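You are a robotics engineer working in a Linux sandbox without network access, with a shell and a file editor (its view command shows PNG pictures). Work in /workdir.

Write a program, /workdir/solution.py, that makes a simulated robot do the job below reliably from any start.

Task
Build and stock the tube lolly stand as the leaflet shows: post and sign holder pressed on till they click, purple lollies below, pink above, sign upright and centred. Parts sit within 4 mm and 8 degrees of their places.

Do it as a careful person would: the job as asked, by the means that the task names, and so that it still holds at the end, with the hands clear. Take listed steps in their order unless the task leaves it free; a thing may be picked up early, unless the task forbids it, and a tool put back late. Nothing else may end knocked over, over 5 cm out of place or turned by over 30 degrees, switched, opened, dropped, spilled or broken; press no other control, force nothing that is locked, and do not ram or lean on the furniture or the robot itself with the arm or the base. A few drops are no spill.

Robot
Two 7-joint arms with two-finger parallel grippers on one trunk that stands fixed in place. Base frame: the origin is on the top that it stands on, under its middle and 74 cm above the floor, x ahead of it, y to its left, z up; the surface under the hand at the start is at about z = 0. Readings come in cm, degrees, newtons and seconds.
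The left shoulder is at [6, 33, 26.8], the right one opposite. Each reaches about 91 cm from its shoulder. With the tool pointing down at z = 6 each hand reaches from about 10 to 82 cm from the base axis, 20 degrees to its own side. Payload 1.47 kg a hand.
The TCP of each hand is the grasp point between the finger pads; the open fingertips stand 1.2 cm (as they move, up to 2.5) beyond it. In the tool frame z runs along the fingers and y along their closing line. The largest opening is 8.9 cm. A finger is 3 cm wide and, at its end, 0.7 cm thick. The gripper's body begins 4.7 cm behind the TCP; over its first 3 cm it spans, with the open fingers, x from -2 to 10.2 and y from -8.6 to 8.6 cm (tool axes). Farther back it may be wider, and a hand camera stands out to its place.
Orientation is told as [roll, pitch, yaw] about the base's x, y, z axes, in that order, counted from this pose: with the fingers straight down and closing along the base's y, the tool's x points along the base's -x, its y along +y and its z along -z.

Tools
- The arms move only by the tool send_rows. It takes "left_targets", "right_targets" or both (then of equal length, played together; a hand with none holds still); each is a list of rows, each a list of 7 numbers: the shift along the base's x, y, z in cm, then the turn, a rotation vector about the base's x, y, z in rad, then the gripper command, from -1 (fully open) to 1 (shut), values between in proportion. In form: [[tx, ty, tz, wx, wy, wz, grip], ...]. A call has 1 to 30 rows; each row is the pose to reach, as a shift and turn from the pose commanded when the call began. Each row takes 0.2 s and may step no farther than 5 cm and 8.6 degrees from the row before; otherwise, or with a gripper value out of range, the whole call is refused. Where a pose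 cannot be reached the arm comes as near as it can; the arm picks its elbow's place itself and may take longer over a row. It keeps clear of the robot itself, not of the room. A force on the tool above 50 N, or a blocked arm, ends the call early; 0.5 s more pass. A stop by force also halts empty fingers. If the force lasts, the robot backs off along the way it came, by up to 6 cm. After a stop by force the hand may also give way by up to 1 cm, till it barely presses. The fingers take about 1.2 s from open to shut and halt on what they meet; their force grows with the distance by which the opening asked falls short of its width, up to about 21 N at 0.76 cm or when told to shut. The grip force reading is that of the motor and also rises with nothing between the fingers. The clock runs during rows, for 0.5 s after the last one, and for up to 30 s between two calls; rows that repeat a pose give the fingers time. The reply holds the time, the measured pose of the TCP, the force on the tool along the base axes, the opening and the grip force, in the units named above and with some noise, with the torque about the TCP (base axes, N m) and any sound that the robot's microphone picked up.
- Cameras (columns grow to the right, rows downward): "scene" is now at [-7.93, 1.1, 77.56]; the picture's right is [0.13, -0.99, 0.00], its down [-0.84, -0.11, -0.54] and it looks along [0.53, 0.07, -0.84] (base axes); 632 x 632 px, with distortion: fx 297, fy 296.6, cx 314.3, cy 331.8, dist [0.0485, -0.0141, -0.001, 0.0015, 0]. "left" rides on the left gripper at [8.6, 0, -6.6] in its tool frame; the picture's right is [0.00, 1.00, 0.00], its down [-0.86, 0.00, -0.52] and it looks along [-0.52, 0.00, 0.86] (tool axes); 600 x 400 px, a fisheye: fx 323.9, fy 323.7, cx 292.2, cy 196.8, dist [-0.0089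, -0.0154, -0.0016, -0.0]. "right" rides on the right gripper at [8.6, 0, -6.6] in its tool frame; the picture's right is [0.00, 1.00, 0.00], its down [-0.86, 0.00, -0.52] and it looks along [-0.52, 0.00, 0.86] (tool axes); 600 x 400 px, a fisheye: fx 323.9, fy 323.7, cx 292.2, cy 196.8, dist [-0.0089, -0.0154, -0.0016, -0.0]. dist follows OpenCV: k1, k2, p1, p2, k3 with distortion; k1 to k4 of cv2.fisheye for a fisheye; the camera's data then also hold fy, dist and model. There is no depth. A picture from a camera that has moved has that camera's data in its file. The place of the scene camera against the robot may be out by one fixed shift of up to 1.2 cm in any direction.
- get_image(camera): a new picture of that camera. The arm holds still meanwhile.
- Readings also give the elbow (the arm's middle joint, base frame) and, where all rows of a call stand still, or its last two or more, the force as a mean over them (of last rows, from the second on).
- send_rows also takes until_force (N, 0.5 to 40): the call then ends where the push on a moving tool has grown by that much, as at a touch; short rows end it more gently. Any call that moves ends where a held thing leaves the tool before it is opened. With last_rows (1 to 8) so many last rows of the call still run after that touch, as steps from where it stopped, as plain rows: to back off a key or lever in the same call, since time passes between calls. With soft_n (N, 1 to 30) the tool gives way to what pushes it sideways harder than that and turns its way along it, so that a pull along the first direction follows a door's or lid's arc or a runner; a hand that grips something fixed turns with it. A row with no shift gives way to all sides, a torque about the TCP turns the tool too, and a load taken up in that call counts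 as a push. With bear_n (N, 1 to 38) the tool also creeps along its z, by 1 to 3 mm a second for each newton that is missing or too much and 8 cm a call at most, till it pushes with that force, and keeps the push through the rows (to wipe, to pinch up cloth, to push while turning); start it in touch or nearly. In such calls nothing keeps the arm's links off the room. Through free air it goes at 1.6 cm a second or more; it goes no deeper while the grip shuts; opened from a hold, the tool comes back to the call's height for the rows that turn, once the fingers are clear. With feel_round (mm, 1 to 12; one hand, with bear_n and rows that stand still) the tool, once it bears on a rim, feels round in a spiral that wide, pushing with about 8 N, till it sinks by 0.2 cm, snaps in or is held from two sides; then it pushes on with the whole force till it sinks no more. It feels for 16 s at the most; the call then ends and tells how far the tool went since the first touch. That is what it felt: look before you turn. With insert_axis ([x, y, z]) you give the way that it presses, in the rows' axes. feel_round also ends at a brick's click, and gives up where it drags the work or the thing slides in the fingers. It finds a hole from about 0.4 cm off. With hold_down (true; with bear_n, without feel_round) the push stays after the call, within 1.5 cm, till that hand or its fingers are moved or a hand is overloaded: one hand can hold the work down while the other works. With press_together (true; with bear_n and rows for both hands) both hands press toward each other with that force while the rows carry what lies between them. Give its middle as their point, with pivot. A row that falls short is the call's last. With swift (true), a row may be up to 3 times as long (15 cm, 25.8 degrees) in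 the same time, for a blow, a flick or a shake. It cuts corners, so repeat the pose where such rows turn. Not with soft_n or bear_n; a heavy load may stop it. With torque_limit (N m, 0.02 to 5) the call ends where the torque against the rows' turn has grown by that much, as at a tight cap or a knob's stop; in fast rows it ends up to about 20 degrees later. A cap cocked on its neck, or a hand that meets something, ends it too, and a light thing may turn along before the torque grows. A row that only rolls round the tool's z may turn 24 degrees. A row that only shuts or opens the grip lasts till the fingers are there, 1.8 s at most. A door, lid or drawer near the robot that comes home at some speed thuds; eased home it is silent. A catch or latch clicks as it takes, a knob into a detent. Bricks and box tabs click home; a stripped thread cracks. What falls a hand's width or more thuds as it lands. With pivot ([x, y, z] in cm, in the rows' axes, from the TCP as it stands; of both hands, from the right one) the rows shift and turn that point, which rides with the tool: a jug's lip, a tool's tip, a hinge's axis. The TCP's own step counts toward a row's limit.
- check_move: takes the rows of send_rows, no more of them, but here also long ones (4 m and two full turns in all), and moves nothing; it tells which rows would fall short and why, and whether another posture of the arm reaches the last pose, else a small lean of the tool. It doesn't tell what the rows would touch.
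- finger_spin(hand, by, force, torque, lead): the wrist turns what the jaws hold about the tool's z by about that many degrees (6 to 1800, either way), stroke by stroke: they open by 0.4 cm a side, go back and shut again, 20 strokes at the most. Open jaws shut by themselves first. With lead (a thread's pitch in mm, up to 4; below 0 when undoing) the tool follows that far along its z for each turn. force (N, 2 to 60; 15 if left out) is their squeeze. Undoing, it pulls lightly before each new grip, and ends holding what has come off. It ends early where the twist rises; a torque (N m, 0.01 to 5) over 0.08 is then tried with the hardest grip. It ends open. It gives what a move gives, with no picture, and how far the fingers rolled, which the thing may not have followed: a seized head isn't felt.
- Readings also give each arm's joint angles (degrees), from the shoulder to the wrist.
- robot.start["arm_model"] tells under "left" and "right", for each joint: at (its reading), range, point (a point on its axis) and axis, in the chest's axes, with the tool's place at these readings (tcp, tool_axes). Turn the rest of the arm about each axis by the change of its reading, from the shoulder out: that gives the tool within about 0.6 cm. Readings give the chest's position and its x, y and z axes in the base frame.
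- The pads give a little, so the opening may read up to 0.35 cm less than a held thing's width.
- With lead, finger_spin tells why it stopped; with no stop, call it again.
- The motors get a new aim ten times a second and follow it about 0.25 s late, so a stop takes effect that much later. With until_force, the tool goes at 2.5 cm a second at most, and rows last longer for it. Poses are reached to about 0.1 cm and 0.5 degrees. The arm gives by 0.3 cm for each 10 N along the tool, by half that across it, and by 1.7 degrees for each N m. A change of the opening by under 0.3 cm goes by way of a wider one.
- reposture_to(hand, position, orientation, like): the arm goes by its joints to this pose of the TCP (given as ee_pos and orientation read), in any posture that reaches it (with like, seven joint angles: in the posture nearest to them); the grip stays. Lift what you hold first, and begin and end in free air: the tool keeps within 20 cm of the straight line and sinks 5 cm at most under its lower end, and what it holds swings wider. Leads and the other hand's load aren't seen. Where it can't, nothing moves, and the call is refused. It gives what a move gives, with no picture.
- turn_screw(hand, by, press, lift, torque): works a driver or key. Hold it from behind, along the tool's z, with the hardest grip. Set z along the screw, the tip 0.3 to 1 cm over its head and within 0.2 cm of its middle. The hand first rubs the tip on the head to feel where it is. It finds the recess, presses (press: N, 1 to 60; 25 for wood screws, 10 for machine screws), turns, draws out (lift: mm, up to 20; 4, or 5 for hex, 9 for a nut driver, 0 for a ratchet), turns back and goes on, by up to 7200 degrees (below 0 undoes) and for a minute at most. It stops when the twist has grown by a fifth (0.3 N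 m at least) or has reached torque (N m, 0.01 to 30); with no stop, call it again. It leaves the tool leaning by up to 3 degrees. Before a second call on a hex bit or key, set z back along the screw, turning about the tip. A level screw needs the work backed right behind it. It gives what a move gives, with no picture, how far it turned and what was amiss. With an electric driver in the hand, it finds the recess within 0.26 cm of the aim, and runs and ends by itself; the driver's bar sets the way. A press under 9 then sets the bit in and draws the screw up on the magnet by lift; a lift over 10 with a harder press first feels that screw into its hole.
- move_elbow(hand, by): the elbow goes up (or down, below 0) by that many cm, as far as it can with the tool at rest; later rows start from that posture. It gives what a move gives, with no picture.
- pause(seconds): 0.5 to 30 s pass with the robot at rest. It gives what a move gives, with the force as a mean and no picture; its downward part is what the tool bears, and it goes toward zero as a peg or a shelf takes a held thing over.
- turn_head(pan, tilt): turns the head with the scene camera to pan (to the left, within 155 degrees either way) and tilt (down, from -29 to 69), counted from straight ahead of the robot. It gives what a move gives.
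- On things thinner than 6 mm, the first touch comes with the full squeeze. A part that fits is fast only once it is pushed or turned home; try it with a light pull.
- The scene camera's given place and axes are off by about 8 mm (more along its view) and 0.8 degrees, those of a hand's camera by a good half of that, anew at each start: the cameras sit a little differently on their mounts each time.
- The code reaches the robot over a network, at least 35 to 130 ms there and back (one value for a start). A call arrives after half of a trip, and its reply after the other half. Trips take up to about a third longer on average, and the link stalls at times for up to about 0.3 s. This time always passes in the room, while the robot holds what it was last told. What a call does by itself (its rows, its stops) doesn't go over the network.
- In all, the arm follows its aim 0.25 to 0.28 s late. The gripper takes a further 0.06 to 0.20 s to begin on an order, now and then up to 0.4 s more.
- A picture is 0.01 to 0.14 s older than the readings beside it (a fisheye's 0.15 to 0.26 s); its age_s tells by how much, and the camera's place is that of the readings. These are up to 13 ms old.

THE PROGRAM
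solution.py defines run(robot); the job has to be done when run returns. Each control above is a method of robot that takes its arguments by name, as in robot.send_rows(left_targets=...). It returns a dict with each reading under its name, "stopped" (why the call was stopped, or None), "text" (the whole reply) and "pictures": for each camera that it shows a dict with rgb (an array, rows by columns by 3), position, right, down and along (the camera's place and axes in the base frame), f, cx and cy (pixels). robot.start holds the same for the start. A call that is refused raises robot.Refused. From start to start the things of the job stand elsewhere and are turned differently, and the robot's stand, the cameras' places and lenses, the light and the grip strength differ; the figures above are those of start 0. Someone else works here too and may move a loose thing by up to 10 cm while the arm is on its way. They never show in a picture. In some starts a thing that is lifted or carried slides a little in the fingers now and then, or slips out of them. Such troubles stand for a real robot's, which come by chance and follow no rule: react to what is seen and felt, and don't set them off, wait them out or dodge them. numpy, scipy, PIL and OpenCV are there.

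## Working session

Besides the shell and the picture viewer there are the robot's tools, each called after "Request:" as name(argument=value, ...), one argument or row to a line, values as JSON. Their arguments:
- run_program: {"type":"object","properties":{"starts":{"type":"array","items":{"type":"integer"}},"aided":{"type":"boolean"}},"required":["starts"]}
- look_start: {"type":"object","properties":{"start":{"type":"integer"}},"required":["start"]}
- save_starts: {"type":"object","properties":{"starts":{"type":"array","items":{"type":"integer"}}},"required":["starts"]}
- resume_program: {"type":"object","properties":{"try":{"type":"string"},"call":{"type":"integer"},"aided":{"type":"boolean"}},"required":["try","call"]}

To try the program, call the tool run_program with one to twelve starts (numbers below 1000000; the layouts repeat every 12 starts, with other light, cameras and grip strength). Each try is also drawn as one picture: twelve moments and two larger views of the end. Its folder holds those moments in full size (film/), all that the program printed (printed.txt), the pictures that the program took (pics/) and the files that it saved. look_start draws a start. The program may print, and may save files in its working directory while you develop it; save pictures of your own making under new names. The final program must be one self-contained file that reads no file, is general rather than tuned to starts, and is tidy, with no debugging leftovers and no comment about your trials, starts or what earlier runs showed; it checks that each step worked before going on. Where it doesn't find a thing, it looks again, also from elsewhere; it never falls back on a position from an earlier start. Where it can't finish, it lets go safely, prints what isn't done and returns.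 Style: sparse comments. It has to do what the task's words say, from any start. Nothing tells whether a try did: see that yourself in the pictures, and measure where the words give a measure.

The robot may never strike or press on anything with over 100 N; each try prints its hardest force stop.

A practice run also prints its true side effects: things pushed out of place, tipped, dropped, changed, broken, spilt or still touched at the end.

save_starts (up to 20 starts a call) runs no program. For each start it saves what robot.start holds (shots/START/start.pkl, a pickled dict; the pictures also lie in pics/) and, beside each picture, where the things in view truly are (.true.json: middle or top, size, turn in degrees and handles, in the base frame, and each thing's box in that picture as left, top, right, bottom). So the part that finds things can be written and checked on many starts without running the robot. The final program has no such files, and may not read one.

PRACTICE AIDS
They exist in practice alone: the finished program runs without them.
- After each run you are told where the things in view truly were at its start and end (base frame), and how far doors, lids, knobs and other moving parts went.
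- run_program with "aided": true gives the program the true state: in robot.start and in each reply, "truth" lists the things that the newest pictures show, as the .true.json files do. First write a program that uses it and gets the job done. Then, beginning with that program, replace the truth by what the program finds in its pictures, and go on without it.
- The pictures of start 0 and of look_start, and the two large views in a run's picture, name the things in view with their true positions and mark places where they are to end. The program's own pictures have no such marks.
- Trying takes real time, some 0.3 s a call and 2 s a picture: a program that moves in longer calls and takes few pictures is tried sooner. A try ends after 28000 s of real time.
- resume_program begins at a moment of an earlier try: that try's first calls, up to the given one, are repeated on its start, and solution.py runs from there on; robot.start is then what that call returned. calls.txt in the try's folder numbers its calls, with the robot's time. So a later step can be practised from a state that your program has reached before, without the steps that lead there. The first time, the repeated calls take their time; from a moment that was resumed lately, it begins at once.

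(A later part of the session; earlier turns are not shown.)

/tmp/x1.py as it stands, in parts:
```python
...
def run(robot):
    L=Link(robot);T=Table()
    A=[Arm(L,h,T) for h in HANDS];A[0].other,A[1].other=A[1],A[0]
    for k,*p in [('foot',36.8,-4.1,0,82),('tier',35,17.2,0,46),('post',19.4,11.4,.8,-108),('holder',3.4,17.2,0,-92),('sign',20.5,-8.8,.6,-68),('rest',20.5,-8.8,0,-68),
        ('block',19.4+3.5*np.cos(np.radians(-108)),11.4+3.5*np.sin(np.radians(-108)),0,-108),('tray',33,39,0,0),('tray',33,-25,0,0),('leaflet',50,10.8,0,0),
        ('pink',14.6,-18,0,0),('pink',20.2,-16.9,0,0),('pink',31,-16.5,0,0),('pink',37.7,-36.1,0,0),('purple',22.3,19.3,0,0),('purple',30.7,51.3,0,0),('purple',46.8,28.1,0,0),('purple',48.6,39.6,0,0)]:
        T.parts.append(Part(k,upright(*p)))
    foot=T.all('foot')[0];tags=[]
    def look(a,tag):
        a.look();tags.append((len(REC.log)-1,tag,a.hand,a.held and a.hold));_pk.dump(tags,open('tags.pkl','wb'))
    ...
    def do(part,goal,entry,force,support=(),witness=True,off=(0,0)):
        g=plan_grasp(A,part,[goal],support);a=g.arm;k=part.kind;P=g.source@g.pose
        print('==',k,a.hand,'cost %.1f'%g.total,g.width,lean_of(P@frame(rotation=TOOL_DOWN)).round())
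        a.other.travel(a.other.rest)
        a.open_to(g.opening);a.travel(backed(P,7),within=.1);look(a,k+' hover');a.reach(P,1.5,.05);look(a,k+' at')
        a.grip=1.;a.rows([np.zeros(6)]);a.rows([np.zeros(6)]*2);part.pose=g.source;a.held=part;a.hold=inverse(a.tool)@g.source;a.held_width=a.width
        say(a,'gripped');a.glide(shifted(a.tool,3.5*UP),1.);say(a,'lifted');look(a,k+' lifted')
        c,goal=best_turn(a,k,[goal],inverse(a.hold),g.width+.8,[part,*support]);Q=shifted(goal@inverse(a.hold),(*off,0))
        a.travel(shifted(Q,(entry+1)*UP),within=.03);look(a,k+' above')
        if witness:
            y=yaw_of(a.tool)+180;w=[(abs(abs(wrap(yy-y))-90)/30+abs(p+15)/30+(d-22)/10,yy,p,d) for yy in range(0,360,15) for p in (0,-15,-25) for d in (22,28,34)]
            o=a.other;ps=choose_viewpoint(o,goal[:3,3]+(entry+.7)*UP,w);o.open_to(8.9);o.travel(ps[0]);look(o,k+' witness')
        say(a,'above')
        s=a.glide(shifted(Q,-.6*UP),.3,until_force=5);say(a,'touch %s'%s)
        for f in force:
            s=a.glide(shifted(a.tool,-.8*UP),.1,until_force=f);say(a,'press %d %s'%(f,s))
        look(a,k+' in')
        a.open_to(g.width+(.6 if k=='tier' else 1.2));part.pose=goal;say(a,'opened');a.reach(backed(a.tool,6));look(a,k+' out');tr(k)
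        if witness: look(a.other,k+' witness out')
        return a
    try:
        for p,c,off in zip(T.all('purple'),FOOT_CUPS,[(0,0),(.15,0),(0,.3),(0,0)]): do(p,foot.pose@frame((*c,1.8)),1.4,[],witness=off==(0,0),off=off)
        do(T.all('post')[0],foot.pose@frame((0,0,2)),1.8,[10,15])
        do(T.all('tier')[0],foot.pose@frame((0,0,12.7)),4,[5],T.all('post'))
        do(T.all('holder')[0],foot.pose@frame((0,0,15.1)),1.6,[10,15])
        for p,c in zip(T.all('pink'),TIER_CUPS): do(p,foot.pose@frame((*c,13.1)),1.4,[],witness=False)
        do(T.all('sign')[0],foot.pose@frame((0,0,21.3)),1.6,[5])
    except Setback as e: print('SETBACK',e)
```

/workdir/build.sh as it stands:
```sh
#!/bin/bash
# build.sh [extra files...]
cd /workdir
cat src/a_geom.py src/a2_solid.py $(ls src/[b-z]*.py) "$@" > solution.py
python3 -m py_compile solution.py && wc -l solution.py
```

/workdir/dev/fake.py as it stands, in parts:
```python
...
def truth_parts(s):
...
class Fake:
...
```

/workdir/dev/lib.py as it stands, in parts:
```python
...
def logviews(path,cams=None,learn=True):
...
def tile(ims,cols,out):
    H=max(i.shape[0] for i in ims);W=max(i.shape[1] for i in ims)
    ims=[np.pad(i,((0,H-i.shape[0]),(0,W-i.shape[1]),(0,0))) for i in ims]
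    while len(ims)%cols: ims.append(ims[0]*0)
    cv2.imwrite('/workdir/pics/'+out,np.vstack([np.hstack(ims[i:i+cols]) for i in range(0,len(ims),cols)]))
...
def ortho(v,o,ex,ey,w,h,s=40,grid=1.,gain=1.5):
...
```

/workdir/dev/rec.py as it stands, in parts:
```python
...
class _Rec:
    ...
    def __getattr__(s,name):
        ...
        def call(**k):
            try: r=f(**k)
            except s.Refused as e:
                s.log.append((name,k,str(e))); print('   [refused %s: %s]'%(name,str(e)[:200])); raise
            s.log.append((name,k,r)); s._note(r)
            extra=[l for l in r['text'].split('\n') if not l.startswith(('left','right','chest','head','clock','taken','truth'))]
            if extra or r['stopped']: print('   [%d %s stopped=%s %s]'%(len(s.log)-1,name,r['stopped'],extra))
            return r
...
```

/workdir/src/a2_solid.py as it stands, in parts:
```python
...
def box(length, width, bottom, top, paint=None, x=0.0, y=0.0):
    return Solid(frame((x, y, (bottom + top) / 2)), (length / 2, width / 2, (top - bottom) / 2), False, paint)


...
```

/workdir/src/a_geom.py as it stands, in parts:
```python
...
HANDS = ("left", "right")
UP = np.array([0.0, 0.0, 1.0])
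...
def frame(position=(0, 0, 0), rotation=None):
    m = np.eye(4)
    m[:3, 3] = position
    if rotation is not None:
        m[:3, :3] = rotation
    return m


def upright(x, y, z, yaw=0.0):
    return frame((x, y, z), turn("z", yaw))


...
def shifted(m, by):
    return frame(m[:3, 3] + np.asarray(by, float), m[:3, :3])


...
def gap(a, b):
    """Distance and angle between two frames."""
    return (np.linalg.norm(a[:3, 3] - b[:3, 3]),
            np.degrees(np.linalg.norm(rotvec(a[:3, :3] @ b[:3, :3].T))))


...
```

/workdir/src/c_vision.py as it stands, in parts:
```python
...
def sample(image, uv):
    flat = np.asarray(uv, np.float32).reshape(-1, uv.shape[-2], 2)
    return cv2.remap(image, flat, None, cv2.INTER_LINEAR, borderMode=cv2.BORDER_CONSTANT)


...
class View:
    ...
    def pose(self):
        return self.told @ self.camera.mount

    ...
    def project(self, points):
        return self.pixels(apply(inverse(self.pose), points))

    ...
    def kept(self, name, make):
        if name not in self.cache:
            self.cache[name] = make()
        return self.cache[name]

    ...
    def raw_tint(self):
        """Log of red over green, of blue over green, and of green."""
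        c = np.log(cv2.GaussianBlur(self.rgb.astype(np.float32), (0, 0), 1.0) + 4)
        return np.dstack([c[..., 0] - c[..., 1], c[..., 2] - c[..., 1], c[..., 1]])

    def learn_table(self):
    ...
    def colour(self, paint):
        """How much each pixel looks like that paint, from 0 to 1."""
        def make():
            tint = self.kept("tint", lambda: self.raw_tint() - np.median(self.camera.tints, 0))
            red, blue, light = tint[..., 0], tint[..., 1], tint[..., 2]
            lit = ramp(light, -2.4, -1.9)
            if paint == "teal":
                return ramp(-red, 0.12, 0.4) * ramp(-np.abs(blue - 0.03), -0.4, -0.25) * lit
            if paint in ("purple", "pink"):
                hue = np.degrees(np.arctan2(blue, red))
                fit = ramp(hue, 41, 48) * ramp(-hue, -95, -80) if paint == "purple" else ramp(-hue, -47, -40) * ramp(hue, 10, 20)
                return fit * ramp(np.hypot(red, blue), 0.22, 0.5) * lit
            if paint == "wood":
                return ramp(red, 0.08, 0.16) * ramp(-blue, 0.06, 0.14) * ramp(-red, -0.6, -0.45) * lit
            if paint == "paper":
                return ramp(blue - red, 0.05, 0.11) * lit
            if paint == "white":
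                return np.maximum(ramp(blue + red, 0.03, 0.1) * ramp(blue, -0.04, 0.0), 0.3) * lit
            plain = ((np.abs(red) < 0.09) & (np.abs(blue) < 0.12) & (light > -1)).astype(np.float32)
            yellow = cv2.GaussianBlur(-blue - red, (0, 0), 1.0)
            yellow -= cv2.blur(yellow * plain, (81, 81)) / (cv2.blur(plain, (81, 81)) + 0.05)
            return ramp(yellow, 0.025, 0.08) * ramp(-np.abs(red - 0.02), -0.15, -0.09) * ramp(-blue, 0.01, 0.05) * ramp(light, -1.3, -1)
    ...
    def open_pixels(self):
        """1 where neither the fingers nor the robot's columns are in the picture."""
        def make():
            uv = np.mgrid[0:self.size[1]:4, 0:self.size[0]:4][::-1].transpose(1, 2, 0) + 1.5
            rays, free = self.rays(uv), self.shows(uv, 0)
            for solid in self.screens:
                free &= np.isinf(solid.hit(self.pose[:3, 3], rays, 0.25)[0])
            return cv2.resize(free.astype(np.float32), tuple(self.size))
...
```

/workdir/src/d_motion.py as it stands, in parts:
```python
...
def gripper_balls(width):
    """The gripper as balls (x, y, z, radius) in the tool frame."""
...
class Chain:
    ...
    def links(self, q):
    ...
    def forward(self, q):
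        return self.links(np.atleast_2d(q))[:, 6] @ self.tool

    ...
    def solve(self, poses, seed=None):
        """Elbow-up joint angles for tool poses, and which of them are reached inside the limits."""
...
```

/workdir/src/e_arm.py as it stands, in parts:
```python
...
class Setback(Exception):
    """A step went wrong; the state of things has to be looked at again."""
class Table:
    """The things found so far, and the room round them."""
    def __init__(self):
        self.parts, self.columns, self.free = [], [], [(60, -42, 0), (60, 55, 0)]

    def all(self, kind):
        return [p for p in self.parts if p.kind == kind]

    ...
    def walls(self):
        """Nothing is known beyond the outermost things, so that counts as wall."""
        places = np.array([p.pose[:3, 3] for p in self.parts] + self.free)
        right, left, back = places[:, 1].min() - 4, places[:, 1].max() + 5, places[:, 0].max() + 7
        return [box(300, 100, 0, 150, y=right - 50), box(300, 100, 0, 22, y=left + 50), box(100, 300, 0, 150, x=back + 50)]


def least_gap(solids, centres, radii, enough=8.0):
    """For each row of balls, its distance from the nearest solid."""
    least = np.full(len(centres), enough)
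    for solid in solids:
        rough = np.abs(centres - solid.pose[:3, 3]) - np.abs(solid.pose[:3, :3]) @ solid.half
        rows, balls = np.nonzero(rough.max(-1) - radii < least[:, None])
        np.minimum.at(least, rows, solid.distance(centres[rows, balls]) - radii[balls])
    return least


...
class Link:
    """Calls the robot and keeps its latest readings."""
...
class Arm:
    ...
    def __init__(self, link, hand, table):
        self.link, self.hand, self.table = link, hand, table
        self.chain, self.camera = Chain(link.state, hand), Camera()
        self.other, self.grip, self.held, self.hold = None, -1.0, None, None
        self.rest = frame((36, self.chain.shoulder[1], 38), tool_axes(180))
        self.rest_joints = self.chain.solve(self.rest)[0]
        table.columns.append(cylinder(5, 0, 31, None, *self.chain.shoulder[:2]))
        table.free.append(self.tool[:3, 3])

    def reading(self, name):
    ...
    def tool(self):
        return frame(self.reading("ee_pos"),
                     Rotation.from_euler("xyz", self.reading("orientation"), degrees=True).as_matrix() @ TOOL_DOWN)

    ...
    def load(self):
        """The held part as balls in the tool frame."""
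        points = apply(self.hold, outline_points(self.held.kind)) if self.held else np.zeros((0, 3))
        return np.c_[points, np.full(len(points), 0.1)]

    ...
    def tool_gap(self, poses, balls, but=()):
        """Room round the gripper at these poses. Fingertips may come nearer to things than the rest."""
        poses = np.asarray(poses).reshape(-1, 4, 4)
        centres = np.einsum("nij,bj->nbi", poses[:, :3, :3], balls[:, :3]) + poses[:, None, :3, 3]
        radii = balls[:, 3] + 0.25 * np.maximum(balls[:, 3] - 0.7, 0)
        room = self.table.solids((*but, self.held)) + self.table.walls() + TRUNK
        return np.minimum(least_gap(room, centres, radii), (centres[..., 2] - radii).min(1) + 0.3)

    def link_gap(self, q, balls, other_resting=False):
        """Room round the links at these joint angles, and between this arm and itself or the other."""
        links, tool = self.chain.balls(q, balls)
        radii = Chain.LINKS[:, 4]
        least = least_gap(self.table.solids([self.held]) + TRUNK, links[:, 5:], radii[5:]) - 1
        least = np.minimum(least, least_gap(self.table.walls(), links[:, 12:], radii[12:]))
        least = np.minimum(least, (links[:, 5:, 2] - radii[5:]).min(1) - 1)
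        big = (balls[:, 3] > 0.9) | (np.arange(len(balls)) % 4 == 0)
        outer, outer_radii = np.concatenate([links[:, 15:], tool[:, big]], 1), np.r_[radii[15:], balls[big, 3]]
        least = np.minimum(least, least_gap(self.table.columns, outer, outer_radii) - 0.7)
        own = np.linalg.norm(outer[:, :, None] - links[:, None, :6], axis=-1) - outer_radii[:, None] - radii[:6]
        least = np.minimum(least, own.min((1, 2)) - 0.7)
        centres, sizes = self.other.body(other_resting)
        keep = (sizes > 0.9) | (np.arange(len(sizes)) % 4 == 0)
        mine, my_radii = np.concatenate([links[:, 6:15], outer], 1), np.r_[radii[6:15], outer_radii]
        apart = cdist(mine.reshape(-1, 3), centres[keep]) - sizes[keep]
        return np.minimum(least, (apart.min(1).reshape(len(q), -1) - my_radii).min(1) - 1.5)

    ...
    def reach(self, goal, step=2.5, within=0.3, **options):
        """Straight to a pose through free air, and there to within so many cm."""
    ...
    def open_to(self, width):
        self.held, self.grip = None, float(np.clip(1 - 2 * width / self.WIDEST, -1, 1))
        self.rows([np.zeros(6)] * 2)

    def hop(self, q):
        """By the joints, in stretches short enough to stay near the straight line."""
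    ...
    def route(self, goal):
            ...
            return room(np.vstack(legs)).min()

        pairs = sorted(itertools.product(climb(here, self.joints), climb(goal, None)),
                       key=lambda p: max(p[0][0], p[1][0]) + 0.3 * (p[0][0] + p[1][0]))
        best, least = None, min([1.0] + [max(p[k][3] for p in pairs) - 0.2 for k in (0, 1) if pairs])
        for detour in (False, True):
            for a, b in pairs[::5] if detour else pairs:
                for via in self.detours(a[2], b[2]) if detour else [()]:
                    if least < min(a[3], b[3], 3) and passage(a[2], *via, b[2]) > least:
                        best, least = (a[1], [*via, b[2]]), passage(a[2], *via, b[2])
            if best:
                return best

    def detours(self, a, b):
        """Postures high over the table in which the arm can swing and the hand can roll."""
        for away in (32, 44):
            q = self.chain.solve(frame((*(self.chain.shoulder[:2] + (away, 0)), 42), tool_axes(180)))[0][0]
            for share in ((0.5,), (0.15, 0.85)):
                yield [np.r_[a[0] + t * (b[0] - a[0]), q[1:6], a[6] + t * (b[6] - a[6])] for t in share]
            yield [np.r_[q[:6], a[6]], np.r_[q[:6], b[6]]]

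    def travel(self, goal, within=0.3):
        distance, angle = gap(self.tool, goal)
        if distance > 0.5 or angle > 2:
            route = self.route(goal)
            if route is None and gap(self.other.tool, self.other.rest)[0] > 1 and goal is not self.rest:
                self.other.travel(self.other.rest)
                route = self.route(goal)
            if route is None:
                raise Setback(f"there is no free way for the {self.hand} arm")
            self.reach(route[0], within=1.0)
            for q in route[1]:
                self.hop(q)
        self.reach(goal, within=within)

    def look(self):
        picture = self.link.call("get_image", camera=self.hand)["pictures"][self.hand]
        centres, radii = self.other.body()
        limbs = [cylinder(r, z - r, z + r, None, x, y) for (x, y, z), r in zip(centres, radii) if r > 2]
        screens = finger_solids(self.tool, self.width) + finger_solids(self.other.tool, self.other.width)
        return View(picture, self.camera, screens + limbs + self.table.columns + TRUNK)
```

```bash
cd /workdir && cut -c1-170 runs/007_start0/printed.txt | grep -v '^   \[' | head -30; tail -8 runs/007_start0/calls.txt | cut -c1-260; python3 - <<'EOF'
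import pickle
log=pickle.load(open('/workdir/runs/007_start0/log.pkl','rb'))
for n,k,r in log[-7:]:
    print(n,{a:([round(x,1) for x in b] if isinstance(b,list) and not isinstance(b[0],list) else '...') for a,b in k.items()},r.get('right_joint angles'),r.get('right_ee_pos'),r.get('right_elbow'),r.get('clock'))
EOF
```

```text
== purple left cost 1.6 2.12 15.0
gripped z -0.00 tcp [22.57 19.36  7.75] F [-0.3  0.1  0.1] w 2.11 clicks 0
lifted z 3.59 tcp [22.56 19.36 11.34] F [ 0.5  0.8 -0.3] w 2.11 clicks 0
above z 4.27 tcp [37.93  2.28 12.02] F [-0.9 -0.5 -0.5] w 2.11 clicks 0
touch stopped in row 11 (left hand): the force on the tool changed by as much as was asked; the commanded pose now lies on the row's line, as far along as the tool got z 
opened z 1.80 tcp [37.9   2.22  9.55] F [-0.2 -0.4  0.4] w 3.31 clicks 0
   truth [([30.7, 51.3, 4.0], -66.0, 0), ([48.6, 39.6, 4.0], -71.0, 0), ([37.7, 2.4, 5.8], 61.0, 0), ([46.8, 28.1, 4.0], 18.0, 0)]
== purple left cost 0.7 2.12 0.0
gripped z 0.00 tcp [30.7  51.29  7.9 ] F [ 0.2 -0.8  0.8] w 2.18 clicks 0
lifted z 3.37 tcp [30.68 51.29 11.27] F [-0.5 -0.1  0.2] w 2.18 clicks 0
above z 4.21 tcp [30.45 -3.25 12.11] F [ 0.3 -0.1  0.7] w 2.18 clicks 0
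touch stopped in row 11 (left hand): the force on the tool changed by as much as was asked; the commanded pose now lies on the row's line, as far along as the tool got z 
opened z 1.78 tcp [30.41 -3.24  9.68] F [ 0.4  0.5 -0.5] w 3.31 clicks 0
   truth [([30.3, -3.2, 5.8], -74.0, 0), ([48.6, 39.6, 4.0], -71.0, 0), ([37.7, 2.4, 5.8], 61.0, 0), ([46.8, 28.1, 4.0], 18.0, 0)]
== purple left cost 2.0 2.12 0.0
gripped z -0.00 tcp [46.82 28.1   7.8 ] F [ 0.1 -0.3  0. ] w 2.14 clicks 0
lifted z 3.51 tcp [46.74 28.1  11.31] F [ 0.5 -1.2 -0.5] w 2.14 clicks 0
above z 4.21 tcp [ 35.9  -10.27  12.01] F [-0.2  0.5  0.4] w 2.14 clicks 0
touch stopped in row 7 (left hand): the force on the tool changed by as much as was asked; the commanded pose now lies on the row's line, as far along as the tool got z 3
opened z 3.17 tcp [ 35.93 -10.33  10.97] F [0.3 0.1 0.4] w 3.34 clicks 0
   truth [([30.3, -3.2, 5.8], -74.0, 0), ([48.6, 39.6, 4.0], -71.0, 0), ([37.7, 2.4, 5.8], 61.0, 0), ([36.1, -12.6, 6.0], 31.0, 35)]
== purple left cost 0.8 2.12 0.0
gripped z 0.00 tcp [48.61 39.59  7.78] F [ 0.7 -0.1 -0.5] w 2.17 clicks 0
lifted z 3.54 tcp [48.6  39.6  11.32] F [ 0.1 -0.2 -0.5] w 2.17 clicks 0
above z 4.18 tcp [43.28 -5.   11.96] F [-0.5 -0.2 -0.4] w 2.17 clicks 0
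touch stopped in row 10 (left hand): the force on the tool changed by as much as was asked; the commanded pose now lies on the row's line, as far along as the tool got z 
opened z 1.79 tcp [43.38 -5.04  9.57] F [-0.4 -0.3 -0.5] w 3.31 clicks 0
   truth [([30.3, -3.2, 5.8], -74.0, 0), ([43.4, -5.0, 5.8], -124.0, 0), ([37.7, 2.4, 5.8], 61.0, 0), ([36.1, -12.6, 6.0], 31.0, 35)]
== post left cost 0.6 0.83 0.0
gripped z 0.80 tcp [19.4  11.46 14.14] F [ 0.1  0.2 -0.8] w 0.83 clicks 0
120 154.2 s send_rows
121 155.0 s send_rows
122 155.8 s send_rows
123 156.7 s send_rows
124 156.8 s get_image
125 158.2 s send_rows
126 165.1 s send_rows
127 167.7 s reposture_to
send_rows {'left_targets': '...'} [0.0, -33.4, 0.0, 122.1, -0.1, 91.1, 0.3] [36.0, -33.0, 38.0] [-6.2, -33.06, 54.15] 155.0
send_rows {'left_targets': '...'} [0.0, -33.4, 0.0, 122.1, -0.1, 91.1, 0.3] [36.0, -33.0, 38.0] [-6.2, -33.06, 54.15] 155.8
send_rows {'left_targets': '...'} [0.0, -33.4, 0.0, 122.1, -0.1, 91.1, 0.3] [36.0, -33.0, 38.0] [-6.2, -33.06, 54.15] 156.7
get_image {'camera': '...'} None None None None
send_rows {'right_targets': '...'} [0.0, -33.4, 0.0, 122.1, -0.1, 91.1, 0.3] [36.0, -33.01, 38.0] [-6.2, -33.06, 54.15] 158.2
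send_rows {'right_targets': '...'} [0.0, -0.7, 0.1, 43.1, -0.1, 137.2, 0.3] [36.01, -32.98, 62.04] [10.89, -32.98, 55.94] 165.1
reposture_to {'hand': '...', 'position': [14.8, -10.0, 39.5], 'orientation': [0.0, -25.0, 15.0], 'like': [94.1, -52.6, 0.0, 134.8, -24.5, 92.6, -103.1]} [76.3, -42.8, 1.1, 118.5, -20.0, 100.2, -86.2] [19.67, -11.33, 45.35] [2.4, -48.56, 51.75] 167.7
```

View /workdir/runs/007_start0/film.png

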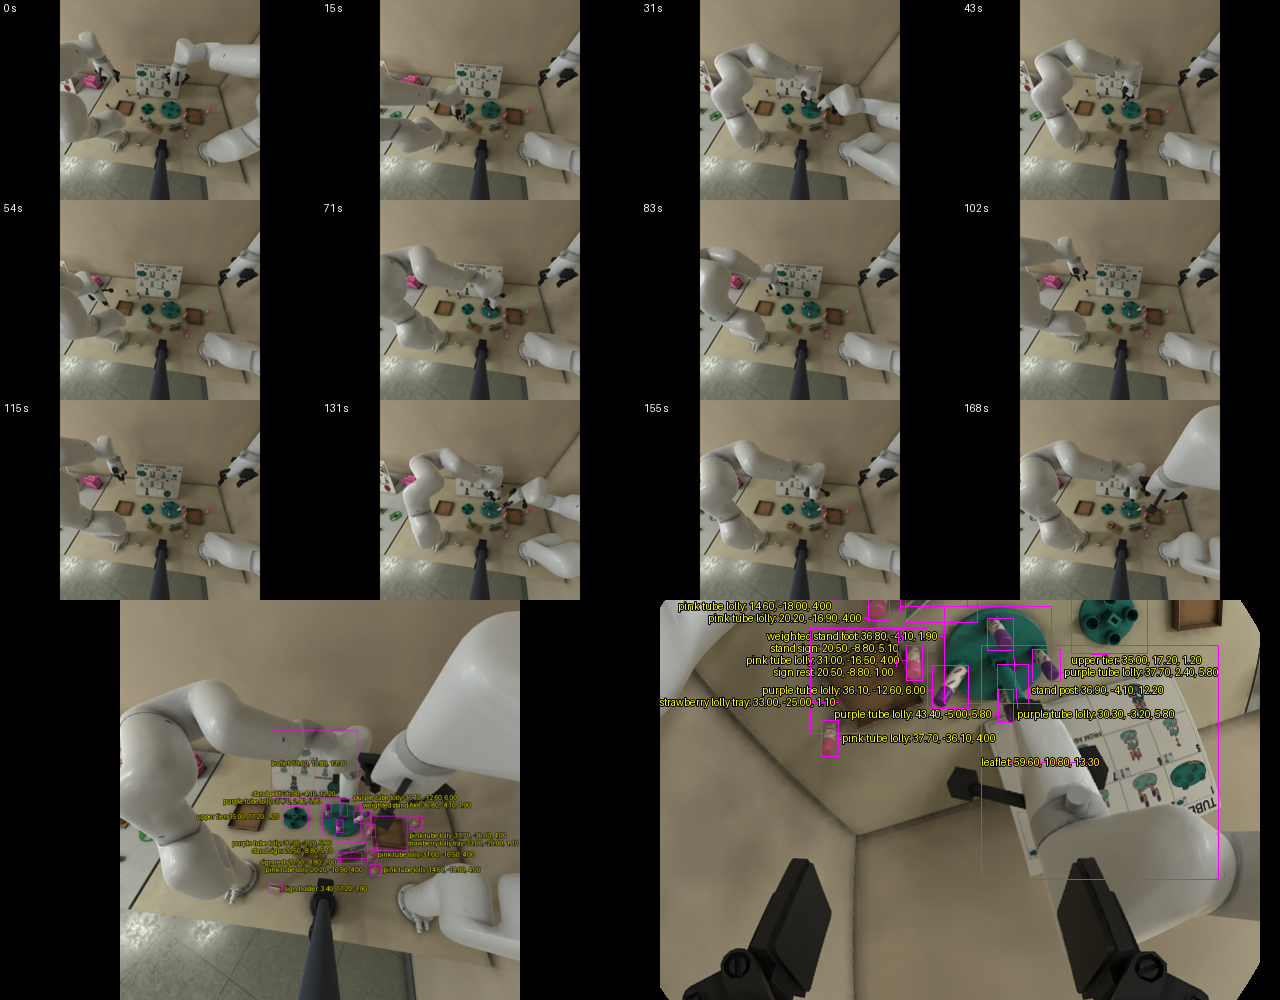

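```bash
cd /workdir && cat > /tmp/t3.py <<'EOF'
exec(open('/workdir/dev/lib.py').read())
ims=[]
for s in range(12):
    V=logviews('006_start%d'%s)
    ims.append(np.vstack([ortho(V[i],(0,0,0),(1,0,0),(0,1,0),(0,72),(-72,-38),s=5,grid=10,gain=1.2) for i in (7,8)]))
tile(ims,4,'a.png')
EOF
python3 /tmp/t3.py
```

```text
(no output)
```

View /workdir/pics/a.png

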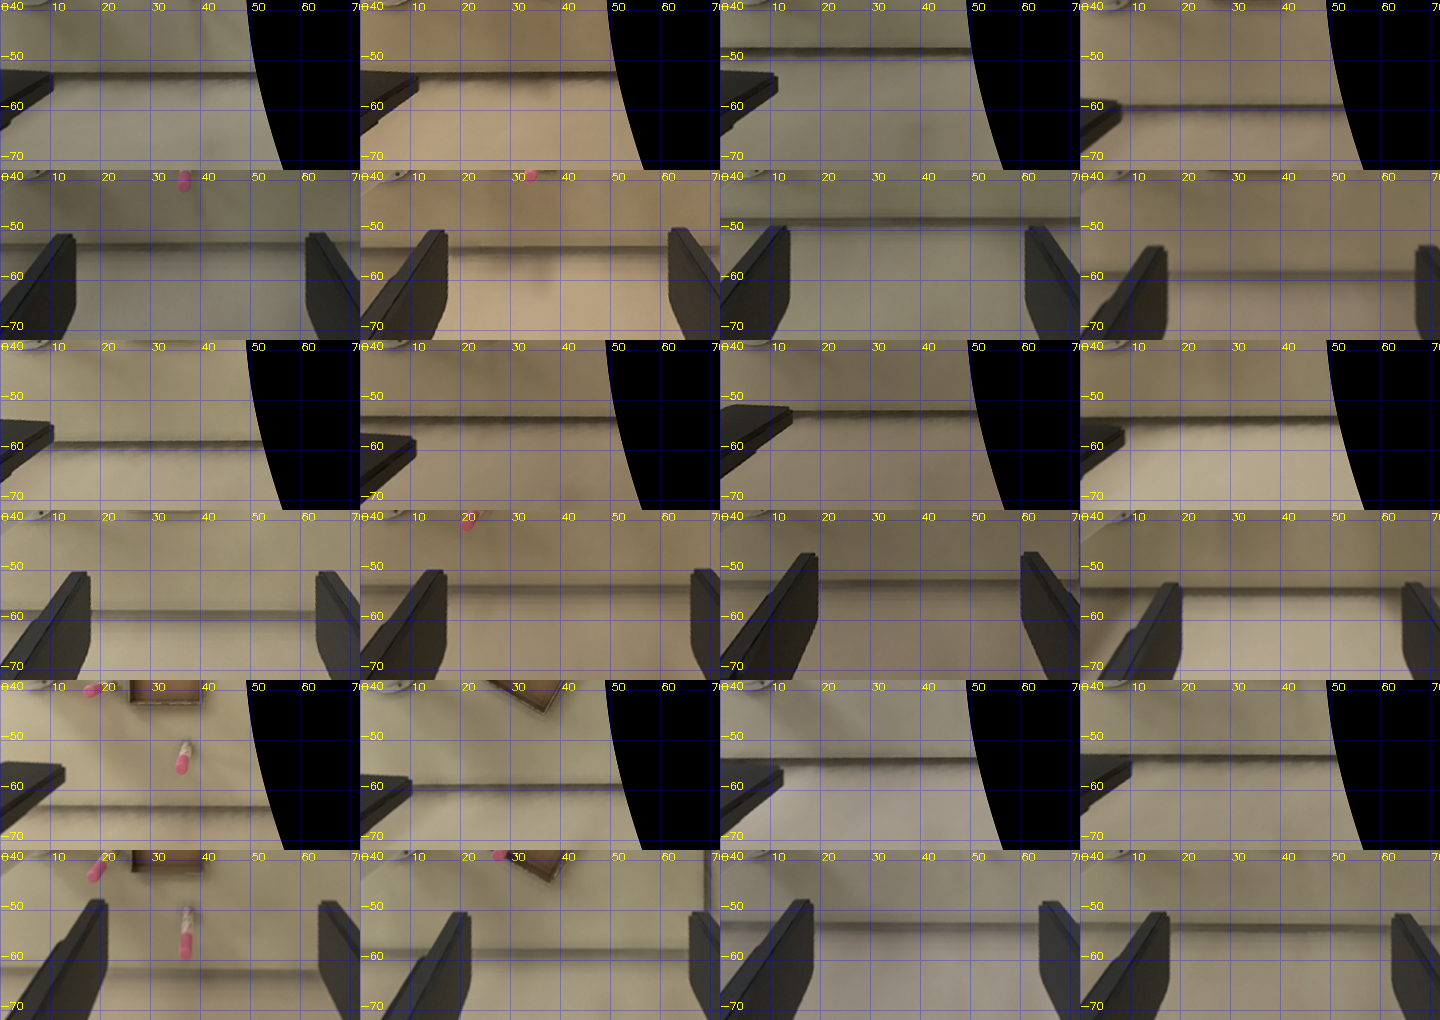

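```bash
cd /workdir && cat >> src/c_vision.py <<'EOF'


def table_edge(views, side):
    """The y at which the first long line runs along the table on one side, or None."""
    ys, xs = side * np.arange(44, 80, 0.5), np.arange(14, 56, 1.0)
    grid = np.stack(np.broadcast_arrays(xs, ys[:, None], 0.0), -1)
    steps, counts = np.zeros((len(ys) - 2, len(xs))), np.full((len(ys) - 2, len(xs)), 1e-3)
    for view in views:
        uv = view.project(grid)
        light = sample(view.raw_tint()[..., 2], uv)
        seen = (sample(view.open_pixels(), uv) > 0.99) & (np.abs(view.pose[1, 3] - ys[:, None]) < 45)
        seen = seen[2:] & seen[:-2]
        steps += np.abs(light[2:] - light[:-2]) * seen
        counts += seen
    lines = np.nonzero(np.percentile(steps / counts, 35, axis=1) > 0.07)[0]
    return ys[lines[0] + 1] if len(lines) else None
EOF
python3 - <<'EOF'
p='/workdir/src/e_arm.py';s=open(p).read()
old=s[s.index("        self.parts, self.columns, self.free"):s.index("    def all(self")]
s=s.replace(old,"""        self.parts, self.columns = [], []
        self.right, self.left, self.back = -47.5, 55.0, 66.0

""")
old=s[s.index("        \"\"\"Nothing is known beyond"):s.index("def least_gap")]
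s=s.replace(old,"""        \"\"\"Whatever lies beyond the table's edges counts as wall.\"\"\"
        return [box(300, 100, 0, 150, y=self.right - 50), box(300, 100, 0, 150, y=self.left + 50),
                box(100, 300, 0, 150, x=self.back + 50)]


""")
s=s.replace("        table.free.append(self.tool[:3, 3])\n","")
s=s.replace("least_gap(self.table.walls(), links[:, 12:], radii[12:]))","least_gap(self.table.walls(), links[:, 4:], radii[4:]))")
s=s.replace("for away in (32, 44):","for away in (36, 48):").replace("if least < min(a[3], b[3], 3) and","if least < min(a[3], b[3], 2.5) and")
open(p,'w').write(s)
p='/workdir/src/c_vision.py';s=open(p).read()
s=s.replace("""        c = np.log(cv2.GaussianBlur(self.rgb.astype(np.float32), (0, 0), 1.0) + 4)
        return np.dstack([c[..., 0] - c[..., 1], c[..., 2] - c[..., 1], c[..., 1]])
""","""        def make():
            c = np.log(cv2.GaussianBlur(self.rgb.astype(np.float32), (0, 0), 1.0) + 4)
            return np.dstack([c[..., 0] - c[..., 1], c[..., 2] - c[..., 1], c[..., 1]])
        return self.kept("raw", make)
""")
open(p,'w').write(s)
EOF
cat > /tmp/t3.py <<'EOF'
exec(open('/workdir/dev/lib.py').read())
for s in range(12):
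    V=logviews('006_start%d'%s);print(s,table_edge(V,-1),table_edge(V,1),end='; ')
EOF
python3 /tmp/t3.py
python3 - <<'EOF'
p='/tmp/x1.py';s=open(p).read()
s=s.replace("T=Table()","T=Table();T.right=-52;T.left=62")
s=s.replace("        for p,c,off in zip(T.all('purple')","        if 0:\n          for p,c,off in zip(T.all('purple')")
s=s.replace("'touch %s'%s","'touch %s'%bool(s)").replace("'press %d %s'%(f,s)","'press %d %s'%(f,bool(s))")
open(p,'w').write(s)
p='/workdir/dev/rec.py';s=open(p).read()
s=s.replace("""            if extra or r['stopped']: print('   [%d %s stopped=%s %s]'%(len(s.log)-1,name,r['stopped'],extra))""",
"""            extra=[l for l in extra if 'as much as was asked' not in l]
            if extra: print('   [%d %s %s]'%(len(s.log)-1,name,extra))""")
open(p,'w').write(s)
EOF
./build.sh /tmp/x1.py dev/rec.py
```

```text
0 -51.5 66.5; 1 -51.5 66.0; 2 -46.5 70.5; 3 -57.5 61.5; 4 -57.5 61.5; 5 -52.5 66.5; 6 -51.0 66.5; 7 -52.5 66.0; 8 -62.5 56.5; 9 -57.5 62.0; 10 -52.0 66.5; 11 -52.0 66.0; 1160 solution.py
```

Request:
run_program(
  starts=[0],
  aided=true,
)

```text
start 0: the program ran to its end; ended at 84 s after 39 calls; force stops 0; side effects: none; picture: runs/008_start0/film.png
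truly, at the start (base frame, cm): weighted stand foot middle [36.8, -4.1, 1.9], turned 82.0 degrees; upper tier middle [35.0, 17.2, 1.2], turned 46.0 degrees; stand sign middle [20.5, -8.8, 5.1], turned -68.0 degrees; purple tube lolly middle [30.7, 51.3, 4.0], turned -66.0 degrees; purple tube lolly middle [48.6, 39.6, 4.0], turned -71.0 degrees; purple tube lolly middle [22.3, 19.3, 4.0], turned 115.0 degrees; purple tube lolly middle [46.8, 28.1, 4.0], turned 18.0 degrees; pink tube lolly middle [14.6, -18.0, 4.0], turned 124.0 degrees; pink tube lolly middle [31.0, -16.5, 4.0], turned 3.0 degrees; pink tube lolly middle [20.2, -16.9, 4.0], turned 93.0 degrees; pink tube lolly middle [37.7, -36.1, 4.0], turned -101.0 degrees; stand post middle [19.4, 11.4, 8.2], turned -108.0 degrees; sign holder middle [3.4, 17.2, 3.9], turned -92.0 degrees; leaflet middle [59.6, 10.8, 13.3], turned -90.0 degrees; grape lolly tray middle [33.0, 39.0, 1.1], turned -90.0 degrees; strawberry lolly tray middle [33.0, -25.0, 1.1], turned -90.0 degrees
truly, at the end (base frame, cm): weighted stand foot middle [36.8, -4.1, 1.9], turned 82.0 degrees; upper tier middle [35.0, 17.2, 1.2], turned 46.0 degrees; stand sign middle [20.5, -8.8, 5.1], turned -68.0 degrees; purple tube lolly middle [30.7, 51.3, 4.0], turned -66.0 degrees; purple tube lolly middle [48.6, 39.6, 4.0], turned -71.0 degrees; purple tube lolly middle [22.3, 19.3, 4.0], turned 115.0 degrees; purple tube lolly middle [46.8, 28.1, 4.0], turned 18.0 degrees; pink tube lolly middle [14.6, -18.0, 4.0], turned 124.0 degrees; pink tube lolly middle [31.0, -16.5, 4.0], turned 3.0 degrees; pink tube lolly middle [20.2, -16.9, 4.0], turned 93.0 degrees; pink tube lolly middle [37.7, -36.1, 4.0], turned -101.0 degrees; stand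 post middle [38.0, 6.7, 3.4], turned 80.0 degrees; sign holder middle [3.4, 17.2, 3.9], turned -92.0 degrees; parts block middle [18.4, 8.1, 1.3], turned -108.0 degrees; sign rest middle [20.5, -8.8, 1.0], turned -68.0 degrees; leaflet middle [59.6, 10.8, 13.3], turned -90.0 degrees
== post left cost 0.6 0.83 0.0
gripped z 0.80 tcp [19.38 11.43 14.2 ] F [ 0.6 -0.2  0. ] w 0.84 clicks 0
lifted z 4.32 tcp [19.49 11.39 17.72] F [-0.5  0.  -0.7] w 0.84 clicks 0
above z 24.62 tcp [36.02 33.01 38.02] F [-0.5 -0.8 -0.4] w 0.84 clicks 0
touch True z 2.01 tcp [36.65 -3.42 15.41] F [-0.6 -0.3  3.3] w 0.84 clicks 0
press 10 True z 2.01 tcp [36.77 -3.31 15.41] F [-0.3 -0.3  1.1] w 0.84 clicks 0
press 15 False z 2.00 tcp [36.84 -3.38 15.4 ] F [-1.3  2.4 12.6] w 0.84 clicks 0
opened z 2.02 tcp [36.82 -3.33 15.42] F [ 0.2  0.4 -1.3] w 2.03 clicks 0
   truth [([38.0, 6.7, 3.4], 80.0, 109)]
== tier left cost 2.4 2.05 0.0
SETBACK there is no free way for the right arm
real 74 s, cpu 16 s
```

```bash
cd /workdir && python3 - <<'EOF'
import pickle,numpy as np
log=pickle.load(open('/workdir/runs/008_start0/log.pkl','rb'))
for i,(n,k,r) in enumerate(log):
    if 'clock' in r and i>12: print(i,n,k.get('hand',list(k)[0]),r['left_ee_pos'],r['right_ee_pos'],np.round(r['right_joint angles']),r['clock'])
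EOF
```

```text
13 send_rows left_targets [19.49, 11.39, 17.72] [35.98, -32.98, 37.98] [ -1. -33.   0. 122.   0.  91.  -0.] 20.3
15 send_rows left_targets [19.48, 11.43, 21.66] [35.98, -32.98, 37.98] [ -1. -33.   0. 122.   0.  91.  -0.] 21.8
16 reposture_to left [36.85, -4.08, 22.14] [35.98, -33.0, 37.98] [ -1. -33.   0. 122.   0.  91.  -0.] 23.6
17 send_rows left_targets [36.7, -4.06, 18.26] [35.98, -32.98, 37.98] [ -1. -33.   0. 122.   0.  91.  -0.] 24.6
18 send_rows left_targets [36.81, -4.08, 18.12] [35.98, -32.98, 37.98] [ -1. -33.   0. 122.   0.  91.  -0.] 25.4
19 send_rows left_targets [36.79, -4.11, 18.22] [35.98, -32.98, 37.98] [ -1. -33.   0. 122.   0.  91.  -0.] 26.3
20 send_rows left_targets [36.79, -4.11, 18.2] [35.98, -32.98, 37.98] [ -1. -33.   0. 122.   0.  91.  -0.] 27.1
22 send_rows right_targets [36.79, -4.11, 18.2] [35.98, -32.98, 37.98] [ -1. -33.   0. 122.   0.  91.  -0.] 28.6
23 send_rows left_targets [36.77, -3.99, 22.27] [35.98, -32.98, 37.97] [ -1. -33.   0. 122.   0.  91.  -0.] 37.7
24 reposture_to left [35.98, 33.06, 38.02] [35.99, -32.95, 37.98] [ -1. -33.   0. 122.   0.  91.  -0.] 39.5
25 reposture_to right [36.02, 33.01, 38.02] [19.68, 0.49, 21.03] [ 80. -18.   2. 140. -27.  63. -70.] 42.2
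27 send_rows left_targets [36.17, 25.41, 33.26] [19.73, 0.45, 21.02] [ 80. -18.   2. 141. -27.  63. -70.] 49.0
28 send_rows left_targets [36.39, 17.8, 28.43] [19.73, 0.45, 21.02] [ 80. -18.   2. 141. -27.  63. -70.] 55.6
29 send_rows left_targets [36.36, 10.14, 23.71] [19.73, 0.45, 21.02] [ 80. -18.   2. 141. -27.  63. -70.] 62.2
30 send_rows left_targets [36.71, 2.44, 18.89] [19.73, 0.45, 21.02] [ 80. -18.   2. 141. -27.  63. -70.] 68.9
31 send_rows left_targets [36.65, -3.42, 15.41] [19.72, 0.45, 21.02] [ 80. -18.   2. 141. -27.  63. -70.] 74.5
32 send_rows left_targets [36.77, -3.31, 15.41] [19.73, 0.45, 21.02] [ 80. -18.   2. 141. -27.  63. -70.] 76.8
33 send_rows left_targets [36.84, -3.38, 15.4] [19.72, 0.45, 21.03] [ 80. -18.   2. 141. -27.  63. -70.] 79.2
35 send_rows left_targets [36.82, -3.33, 15.42] [19.73, 0.45, 21.02] [ 80. -18.   2. 141. -27.  63. -70.] 81.6
36 send_rows left_targets [36.78, -3.3, 20.65] [19.72, 0.45, 21.02] [ 80. -18.   2. 141. -27.  63. -70.] 82.9
37 send_rows left_targets [36.89, -3.37, 21.44] [19.73, 0.45, 21.02] [ 80. -18.   2. 141. -27.  63. -70.] 83.7
```

```bash
cd /workdir && cat > /tmp/t2.py <<'EOF'
exec(open('/workdir/dev/lib.py').read());exec(open('/workdir/dev/fake.py').read())
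R=Fake(0);L=Link(R);T=Table();T.right=-52;T.left=62
A=[Arm(L,h,T) for h in HANDS];A[0].other,A[1].other=A[1],A[0]
log=pickle.load(open('/workdir/runs/008_start0/log.pkl','rb'))
T.parts=truth_parts(0);T.all('post')[0].pose=upright(36.8,-4.1,2,82);L.state=log[37][2];a=A[1];b=gripper_balls(8.9)
q=np.linspace(a.joints,a.rest_joints[0],12)
print(a.tool_gap(a.chain.forward(q),b),a.link_gap(q,b),a.link_gap(q,b,True))
for h in (0,4,8,12,16,20):
    q,ok=a.chain.solve([shifted(a.tool,h*UP)],a.joints);print(h,q,ok,a.tool_gap(a.chain.forward(q),b),a.link_gap(q,b),a.link_gap(q,b,True))
EOF
python3 /tmp/t2.py
```

```text
[7.91 8.   8.   8.   8.   8.   8.   8.   8.   8.   8.   8.  ] [ 5.73  1.82 -2.54 -6.74 -6.12 -6.26 -4.95 -0.49  3.65  4.47  5.49  6.5 ] [5.73 7.   6.01 4.96 4.14 3.6  3.34 3.4  3.78 4.47 5.49 6.5 ]
0 [[ 79.58 -18.27   1.89 140.58 -27.14  63.3  -69.99]] [ True] [7.93] [5.74] [5.74]
4 [[ 79.96 -20.72   2.07 136.14 -25.59  69.65 -72.95]] [ True] [8.] [4.94] [6.01]
8 [[ 80.13 -22.13   2.33 130.92 -24.51  75.79 -75.59]] [ True] [8.] [2.6] [6.34]
12 [[ 80.1  -22.58   2.7  124.97 -23.8   81.74 -78.03]] [ True] [8.] [0.88] [6.63]
16 [[ 79.91 -22.17   3.16 118.28 -23.39  87.57 -80.35]] [ True] [8.] [0.05] [5.2]
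20 [[ 79.8  -20.92   3.54 110.82 -23.32  93.39 -82.56]] [ True] [8.] [-0.21] [2.41]
```

```bash
cd /workdir && python3 - <<'EOF'
p='/workdir/src/e_arm.py';s=open(p).read()
old=s[s.index("    def travel(self"):s.index("    def look(self)")]
s=s.replace(old,'''    def try_travel(self, goal, within=0.3):
        distance, angle = gap(self.tool, goal)
        if distance > 0.5 or angle > 2:
            route = self.route(goal)
            if route is None:
                return False
            self.reach(route[0], within=1.0)
            for q in route[1]:
                self.hop(q)
        self.reach(goal, within=within)
        return True

    def travel(self, goal, within=0.3):
        """Go to a pose, if need be after the other arm has made way."""
        if not (self.try_travel(goal, within) or self.other.try_travel(self.other.rest) and self.try_travel(goal, within)):
            raise Setback(f"there is no free way for the {self.hand} arm")

''')
s=s.replace("frame((36, self.chain.shoulder[1], 38)","frame((41, self.chain.shoulder[1], 40)")
open(p,'w').write(s)
p='/tmp/x1.py';s=open(p).read()
s=s.replace("o.open_to(8.9);o.travel(ps[0]);look(o,k+' witness')","o.open_to(8.9);print('witness',any(o.try_travel(p) for p in ps),o.tool[:3,3]);look(o,k+' witness')")
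open(p,'w').write(s)
EOF
./build.sh /tmp/x1.py dev/rec.py
```

```text
1163 solution.py
```

Request:
run_program(
  starts=[0],
  aided=true,
)

```text
start 0: the program ran to its end; ended at 184 s after 136 calls; force stops 0; side effects: none; picture: runs/009_start0/film.png
truly, at the start (base frame, cm): weighted stand foot middle [36.8, -4.1, 1.9], turned 82.0 degrees; upper tier middle [35.0, 17.2, 1.2], turned 46.0 degrees; stand sign middle [20.5, -8.8, 5.1], turned -68.0 degrees; purple tube lolly middle [30.7, 51.3, 4.0], turned -66.0 degrees; purple tube lolly middle [48.6, 39.6, 4.0], turned -71.0 degrees; purple tube lolly middle [22.3, 19.3, 4.0], turned 115.0 degrees; purple tube lolly middle [46.8, 28.1, 4.0], turned 18.0 degrees; pink tube lolly middle [14.6, -18.0, 4.0], turned 124.0 degrees; pink tube lolly middle [31.0, -16.5, 4.0], turned 3.0 degrees; pink tube lolly middle [20.2, -16.9, 4.0], turned 93.0 degrees; pink tube lolly middle [37.7, -36.1, 4.0], turned -101.0 degrees; stand post middle [19.4, 11.4, 8.2], turned -108.0 degrees; sign holder middle [3.4, 17.2, 3.9], turned -92.0 degrees; leaflet middle [59.6, 10.8, 13.3], turned -90.0 degrees; grape lolly tray middle [33.0, 39.0, 1.1], turned -90.0 degrees; strawberry lolly tray middle [33.0, -25.0, 1.1], turned -90.0 degrees
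truly, at the end (base frame, cm): weighted stand foot middle [36.8, -4.1, 1.9], turned 82.0 degrees; upper tier middle [36.8, -4.2, 13.8], turned -99.0 degrees; stand sign middle [20.5, -8.8, 5.1], turned -68.0 degrees; purple tube lolly middle [30.7, 51.3, 4.0], turned -66.0 degrees; purple tube lolly middle [48.6, 39.6, 4.0], turned -71.0 degrees; purple tube lolly middle [22.3, 19.3, 4.0], turned 115.0 degrees; purple tube lolly middle [46.8, 28.1, 4.0], turned 18.0 degrees; pink tube lolly middle [34.4, -0.8, 17.0], turned 165.0 degrees; pink tube lolly middle [31.0, -16.5, 4.0], turned 3.0 degrees; pink tube lolly middle [17.0, -19.8, 1.1], turned 131.0 degrees; pink tube lolly middle [37.7, -36.1, 4.0], turned -101.0 degrees; stand post middle [36.8, -4.1, 9.4], turned -98.0 degrees; sign holder middle [36.8, -4.2, 19.0], turned -99.0 degrees; sign rest middle [20.5, -8.8, 1.0], turned -68.0 degrees; strawberry lolly tray middle [33.0, -25.0, 1.1], turned -90.0 degrees; parts block middle [18.4, 8.1, 1.3], turned -108.0 degrees
cp [36.79 -4.19 15.46] F [ 1.2  0.3 -1.3] w 0.84 clicks 0
press 10 True z 2.01 tcp [36.8  -4.19 15.46] F [0.4 0.1 0.4] w 0.84 clicks 0
press 15 True z 2.01 tcp [36.8  -4.19 15.46] F [0.  0.8 1. ] w 0.84 clicks 0
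opened z 2.01 tcp [36.71 -4.19 15.46] F [ 0.5  0.1 -0.2] w 2.02 clicks 0
   truth [([36.8, -4.1, 9.4], -98.0, 0)]
== tier left cost 2.4 2.05 0.0
gripped z 0.00 tcp [35.02 17.18  3.69] F [-0.1 -0.6  0.4] w 2.02 clicks 0
lifted z 3.58 tcp [34.98 17.17  7.27] F [-0.3  0.5 -0.5] w 2.02 clicks 0
witness True [ 47.77 -10.42  30.59]
above z 17.66 tcp [36.71 -4.12 21.35] F [-0.9 -0.2 -0.2] w 2.02 clicks 0
touch True z 12.61 tcp [36.75 -4.11 16.3 ] F [ 0.7 -0.4  1. ] w 2.02 clicks 0
press 5 True z 12.61 tcp [36.76 -4.11 16.3 ] F [-0.1  0.   1.4] w 2.02 clicks 0
opened z 12.61 tcp [36.77 -4.04 16.3 ] F [-0.2  0.2  0.3] w 2.63 clicks 0
   truth [([36.8, -4.1, 13.8], -98.0, 0)]
== holder left cost 3.3 1.6 15.0
gripped z 0.00 tcp [ 3.43 16.96  8.03] F [-0.3  0.3  0.2] w 1.43 clicks 0
lifted z 3.51 tcp [ 3.45 16.99 11.54] F [-0.5  0.4 -0.4] w 1.43 clicks 0
witness True [ 49.3  -16.54  33.99]
above z 17.71 tcp [36.81 -4.36 25.74] F [-0.1 -0.5  0.6] w 1.43 clicks 0
touch True z 15.59 tcp [36.82 -4.4  23.62] F [ 0.3 -0.2 -1.4] w 1.43 clicks 0
press 10 False z 15.51 tcp [36.85 -4.49 23.54] F [-1.4  1.4  9.4] w 1.43 clicks 0
   [89 send_rows ['heard: snap']]
press 15 False z 15.06 tcp [36.87 -4.52 23.09] F [-0.7  1.2 13.5] w 1.43 clicks 0
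opened z 15.06 tcp [36.86 -4.5  23.09] F [-0.2 -0.5  0.3] w 2.74 clicks 0
   truth [([36.8, -4.2, 19.0], -99.0, 1)]
== pink right cost 5.3 2.12 30.0
gripped z -0.00 tcp [ 14.52 -17.42   7.67] F [-0.5  0.8 -0.3] w 2.18 clicks 0
lifted z 3.55 tcp [ 14.44 -17.38  11.22] F [-0.3 -0.4 -0.5] w 2.18 clicks 0
above z 15.54 tcp [33.93 -0.47 23.21] F [ 0.   0.5 -0.4] w 2.18 clicks 0
touch True z 12.94 tcp [33.92 -0.33 20.61] F [ 0.4 -0.5  0.8] w 2.18 clicks 0
opened z 12.94 tcp [33.92 -0.33 20.61] F [-0.3 -0.2  0.4] w 3.31 clicks 0
   truth [([34.4, -0.8, 17.0], 165.0, 0), ([31.0, -16.5, 4.0], 3.0, 0), ([20.2, -16.9, 4.0], 93.0, 0), ([37.7, -36.1, 4.0], -101.0, 0)]
== pink left cost 4.5 2.12 0.0
gripped z 0.00 tcp [ 20.16 -16.89   7.78] F [ 0.3  0.  -0.4] w 2.14 clicks 0
lifted z 3.52 tcp [ 20.19 -16.9   11.3 ] F [ 0.6 -0.4 -1.2] w 2.14 clicks 0
   [136 reposture_to ['heard: thud', 'stopped (left hand): the held thing left the tool; the commanded pose is now the measured one']]
SETBACK the pink slipped out of the fingers
real 174 s, cpu 21 s
```

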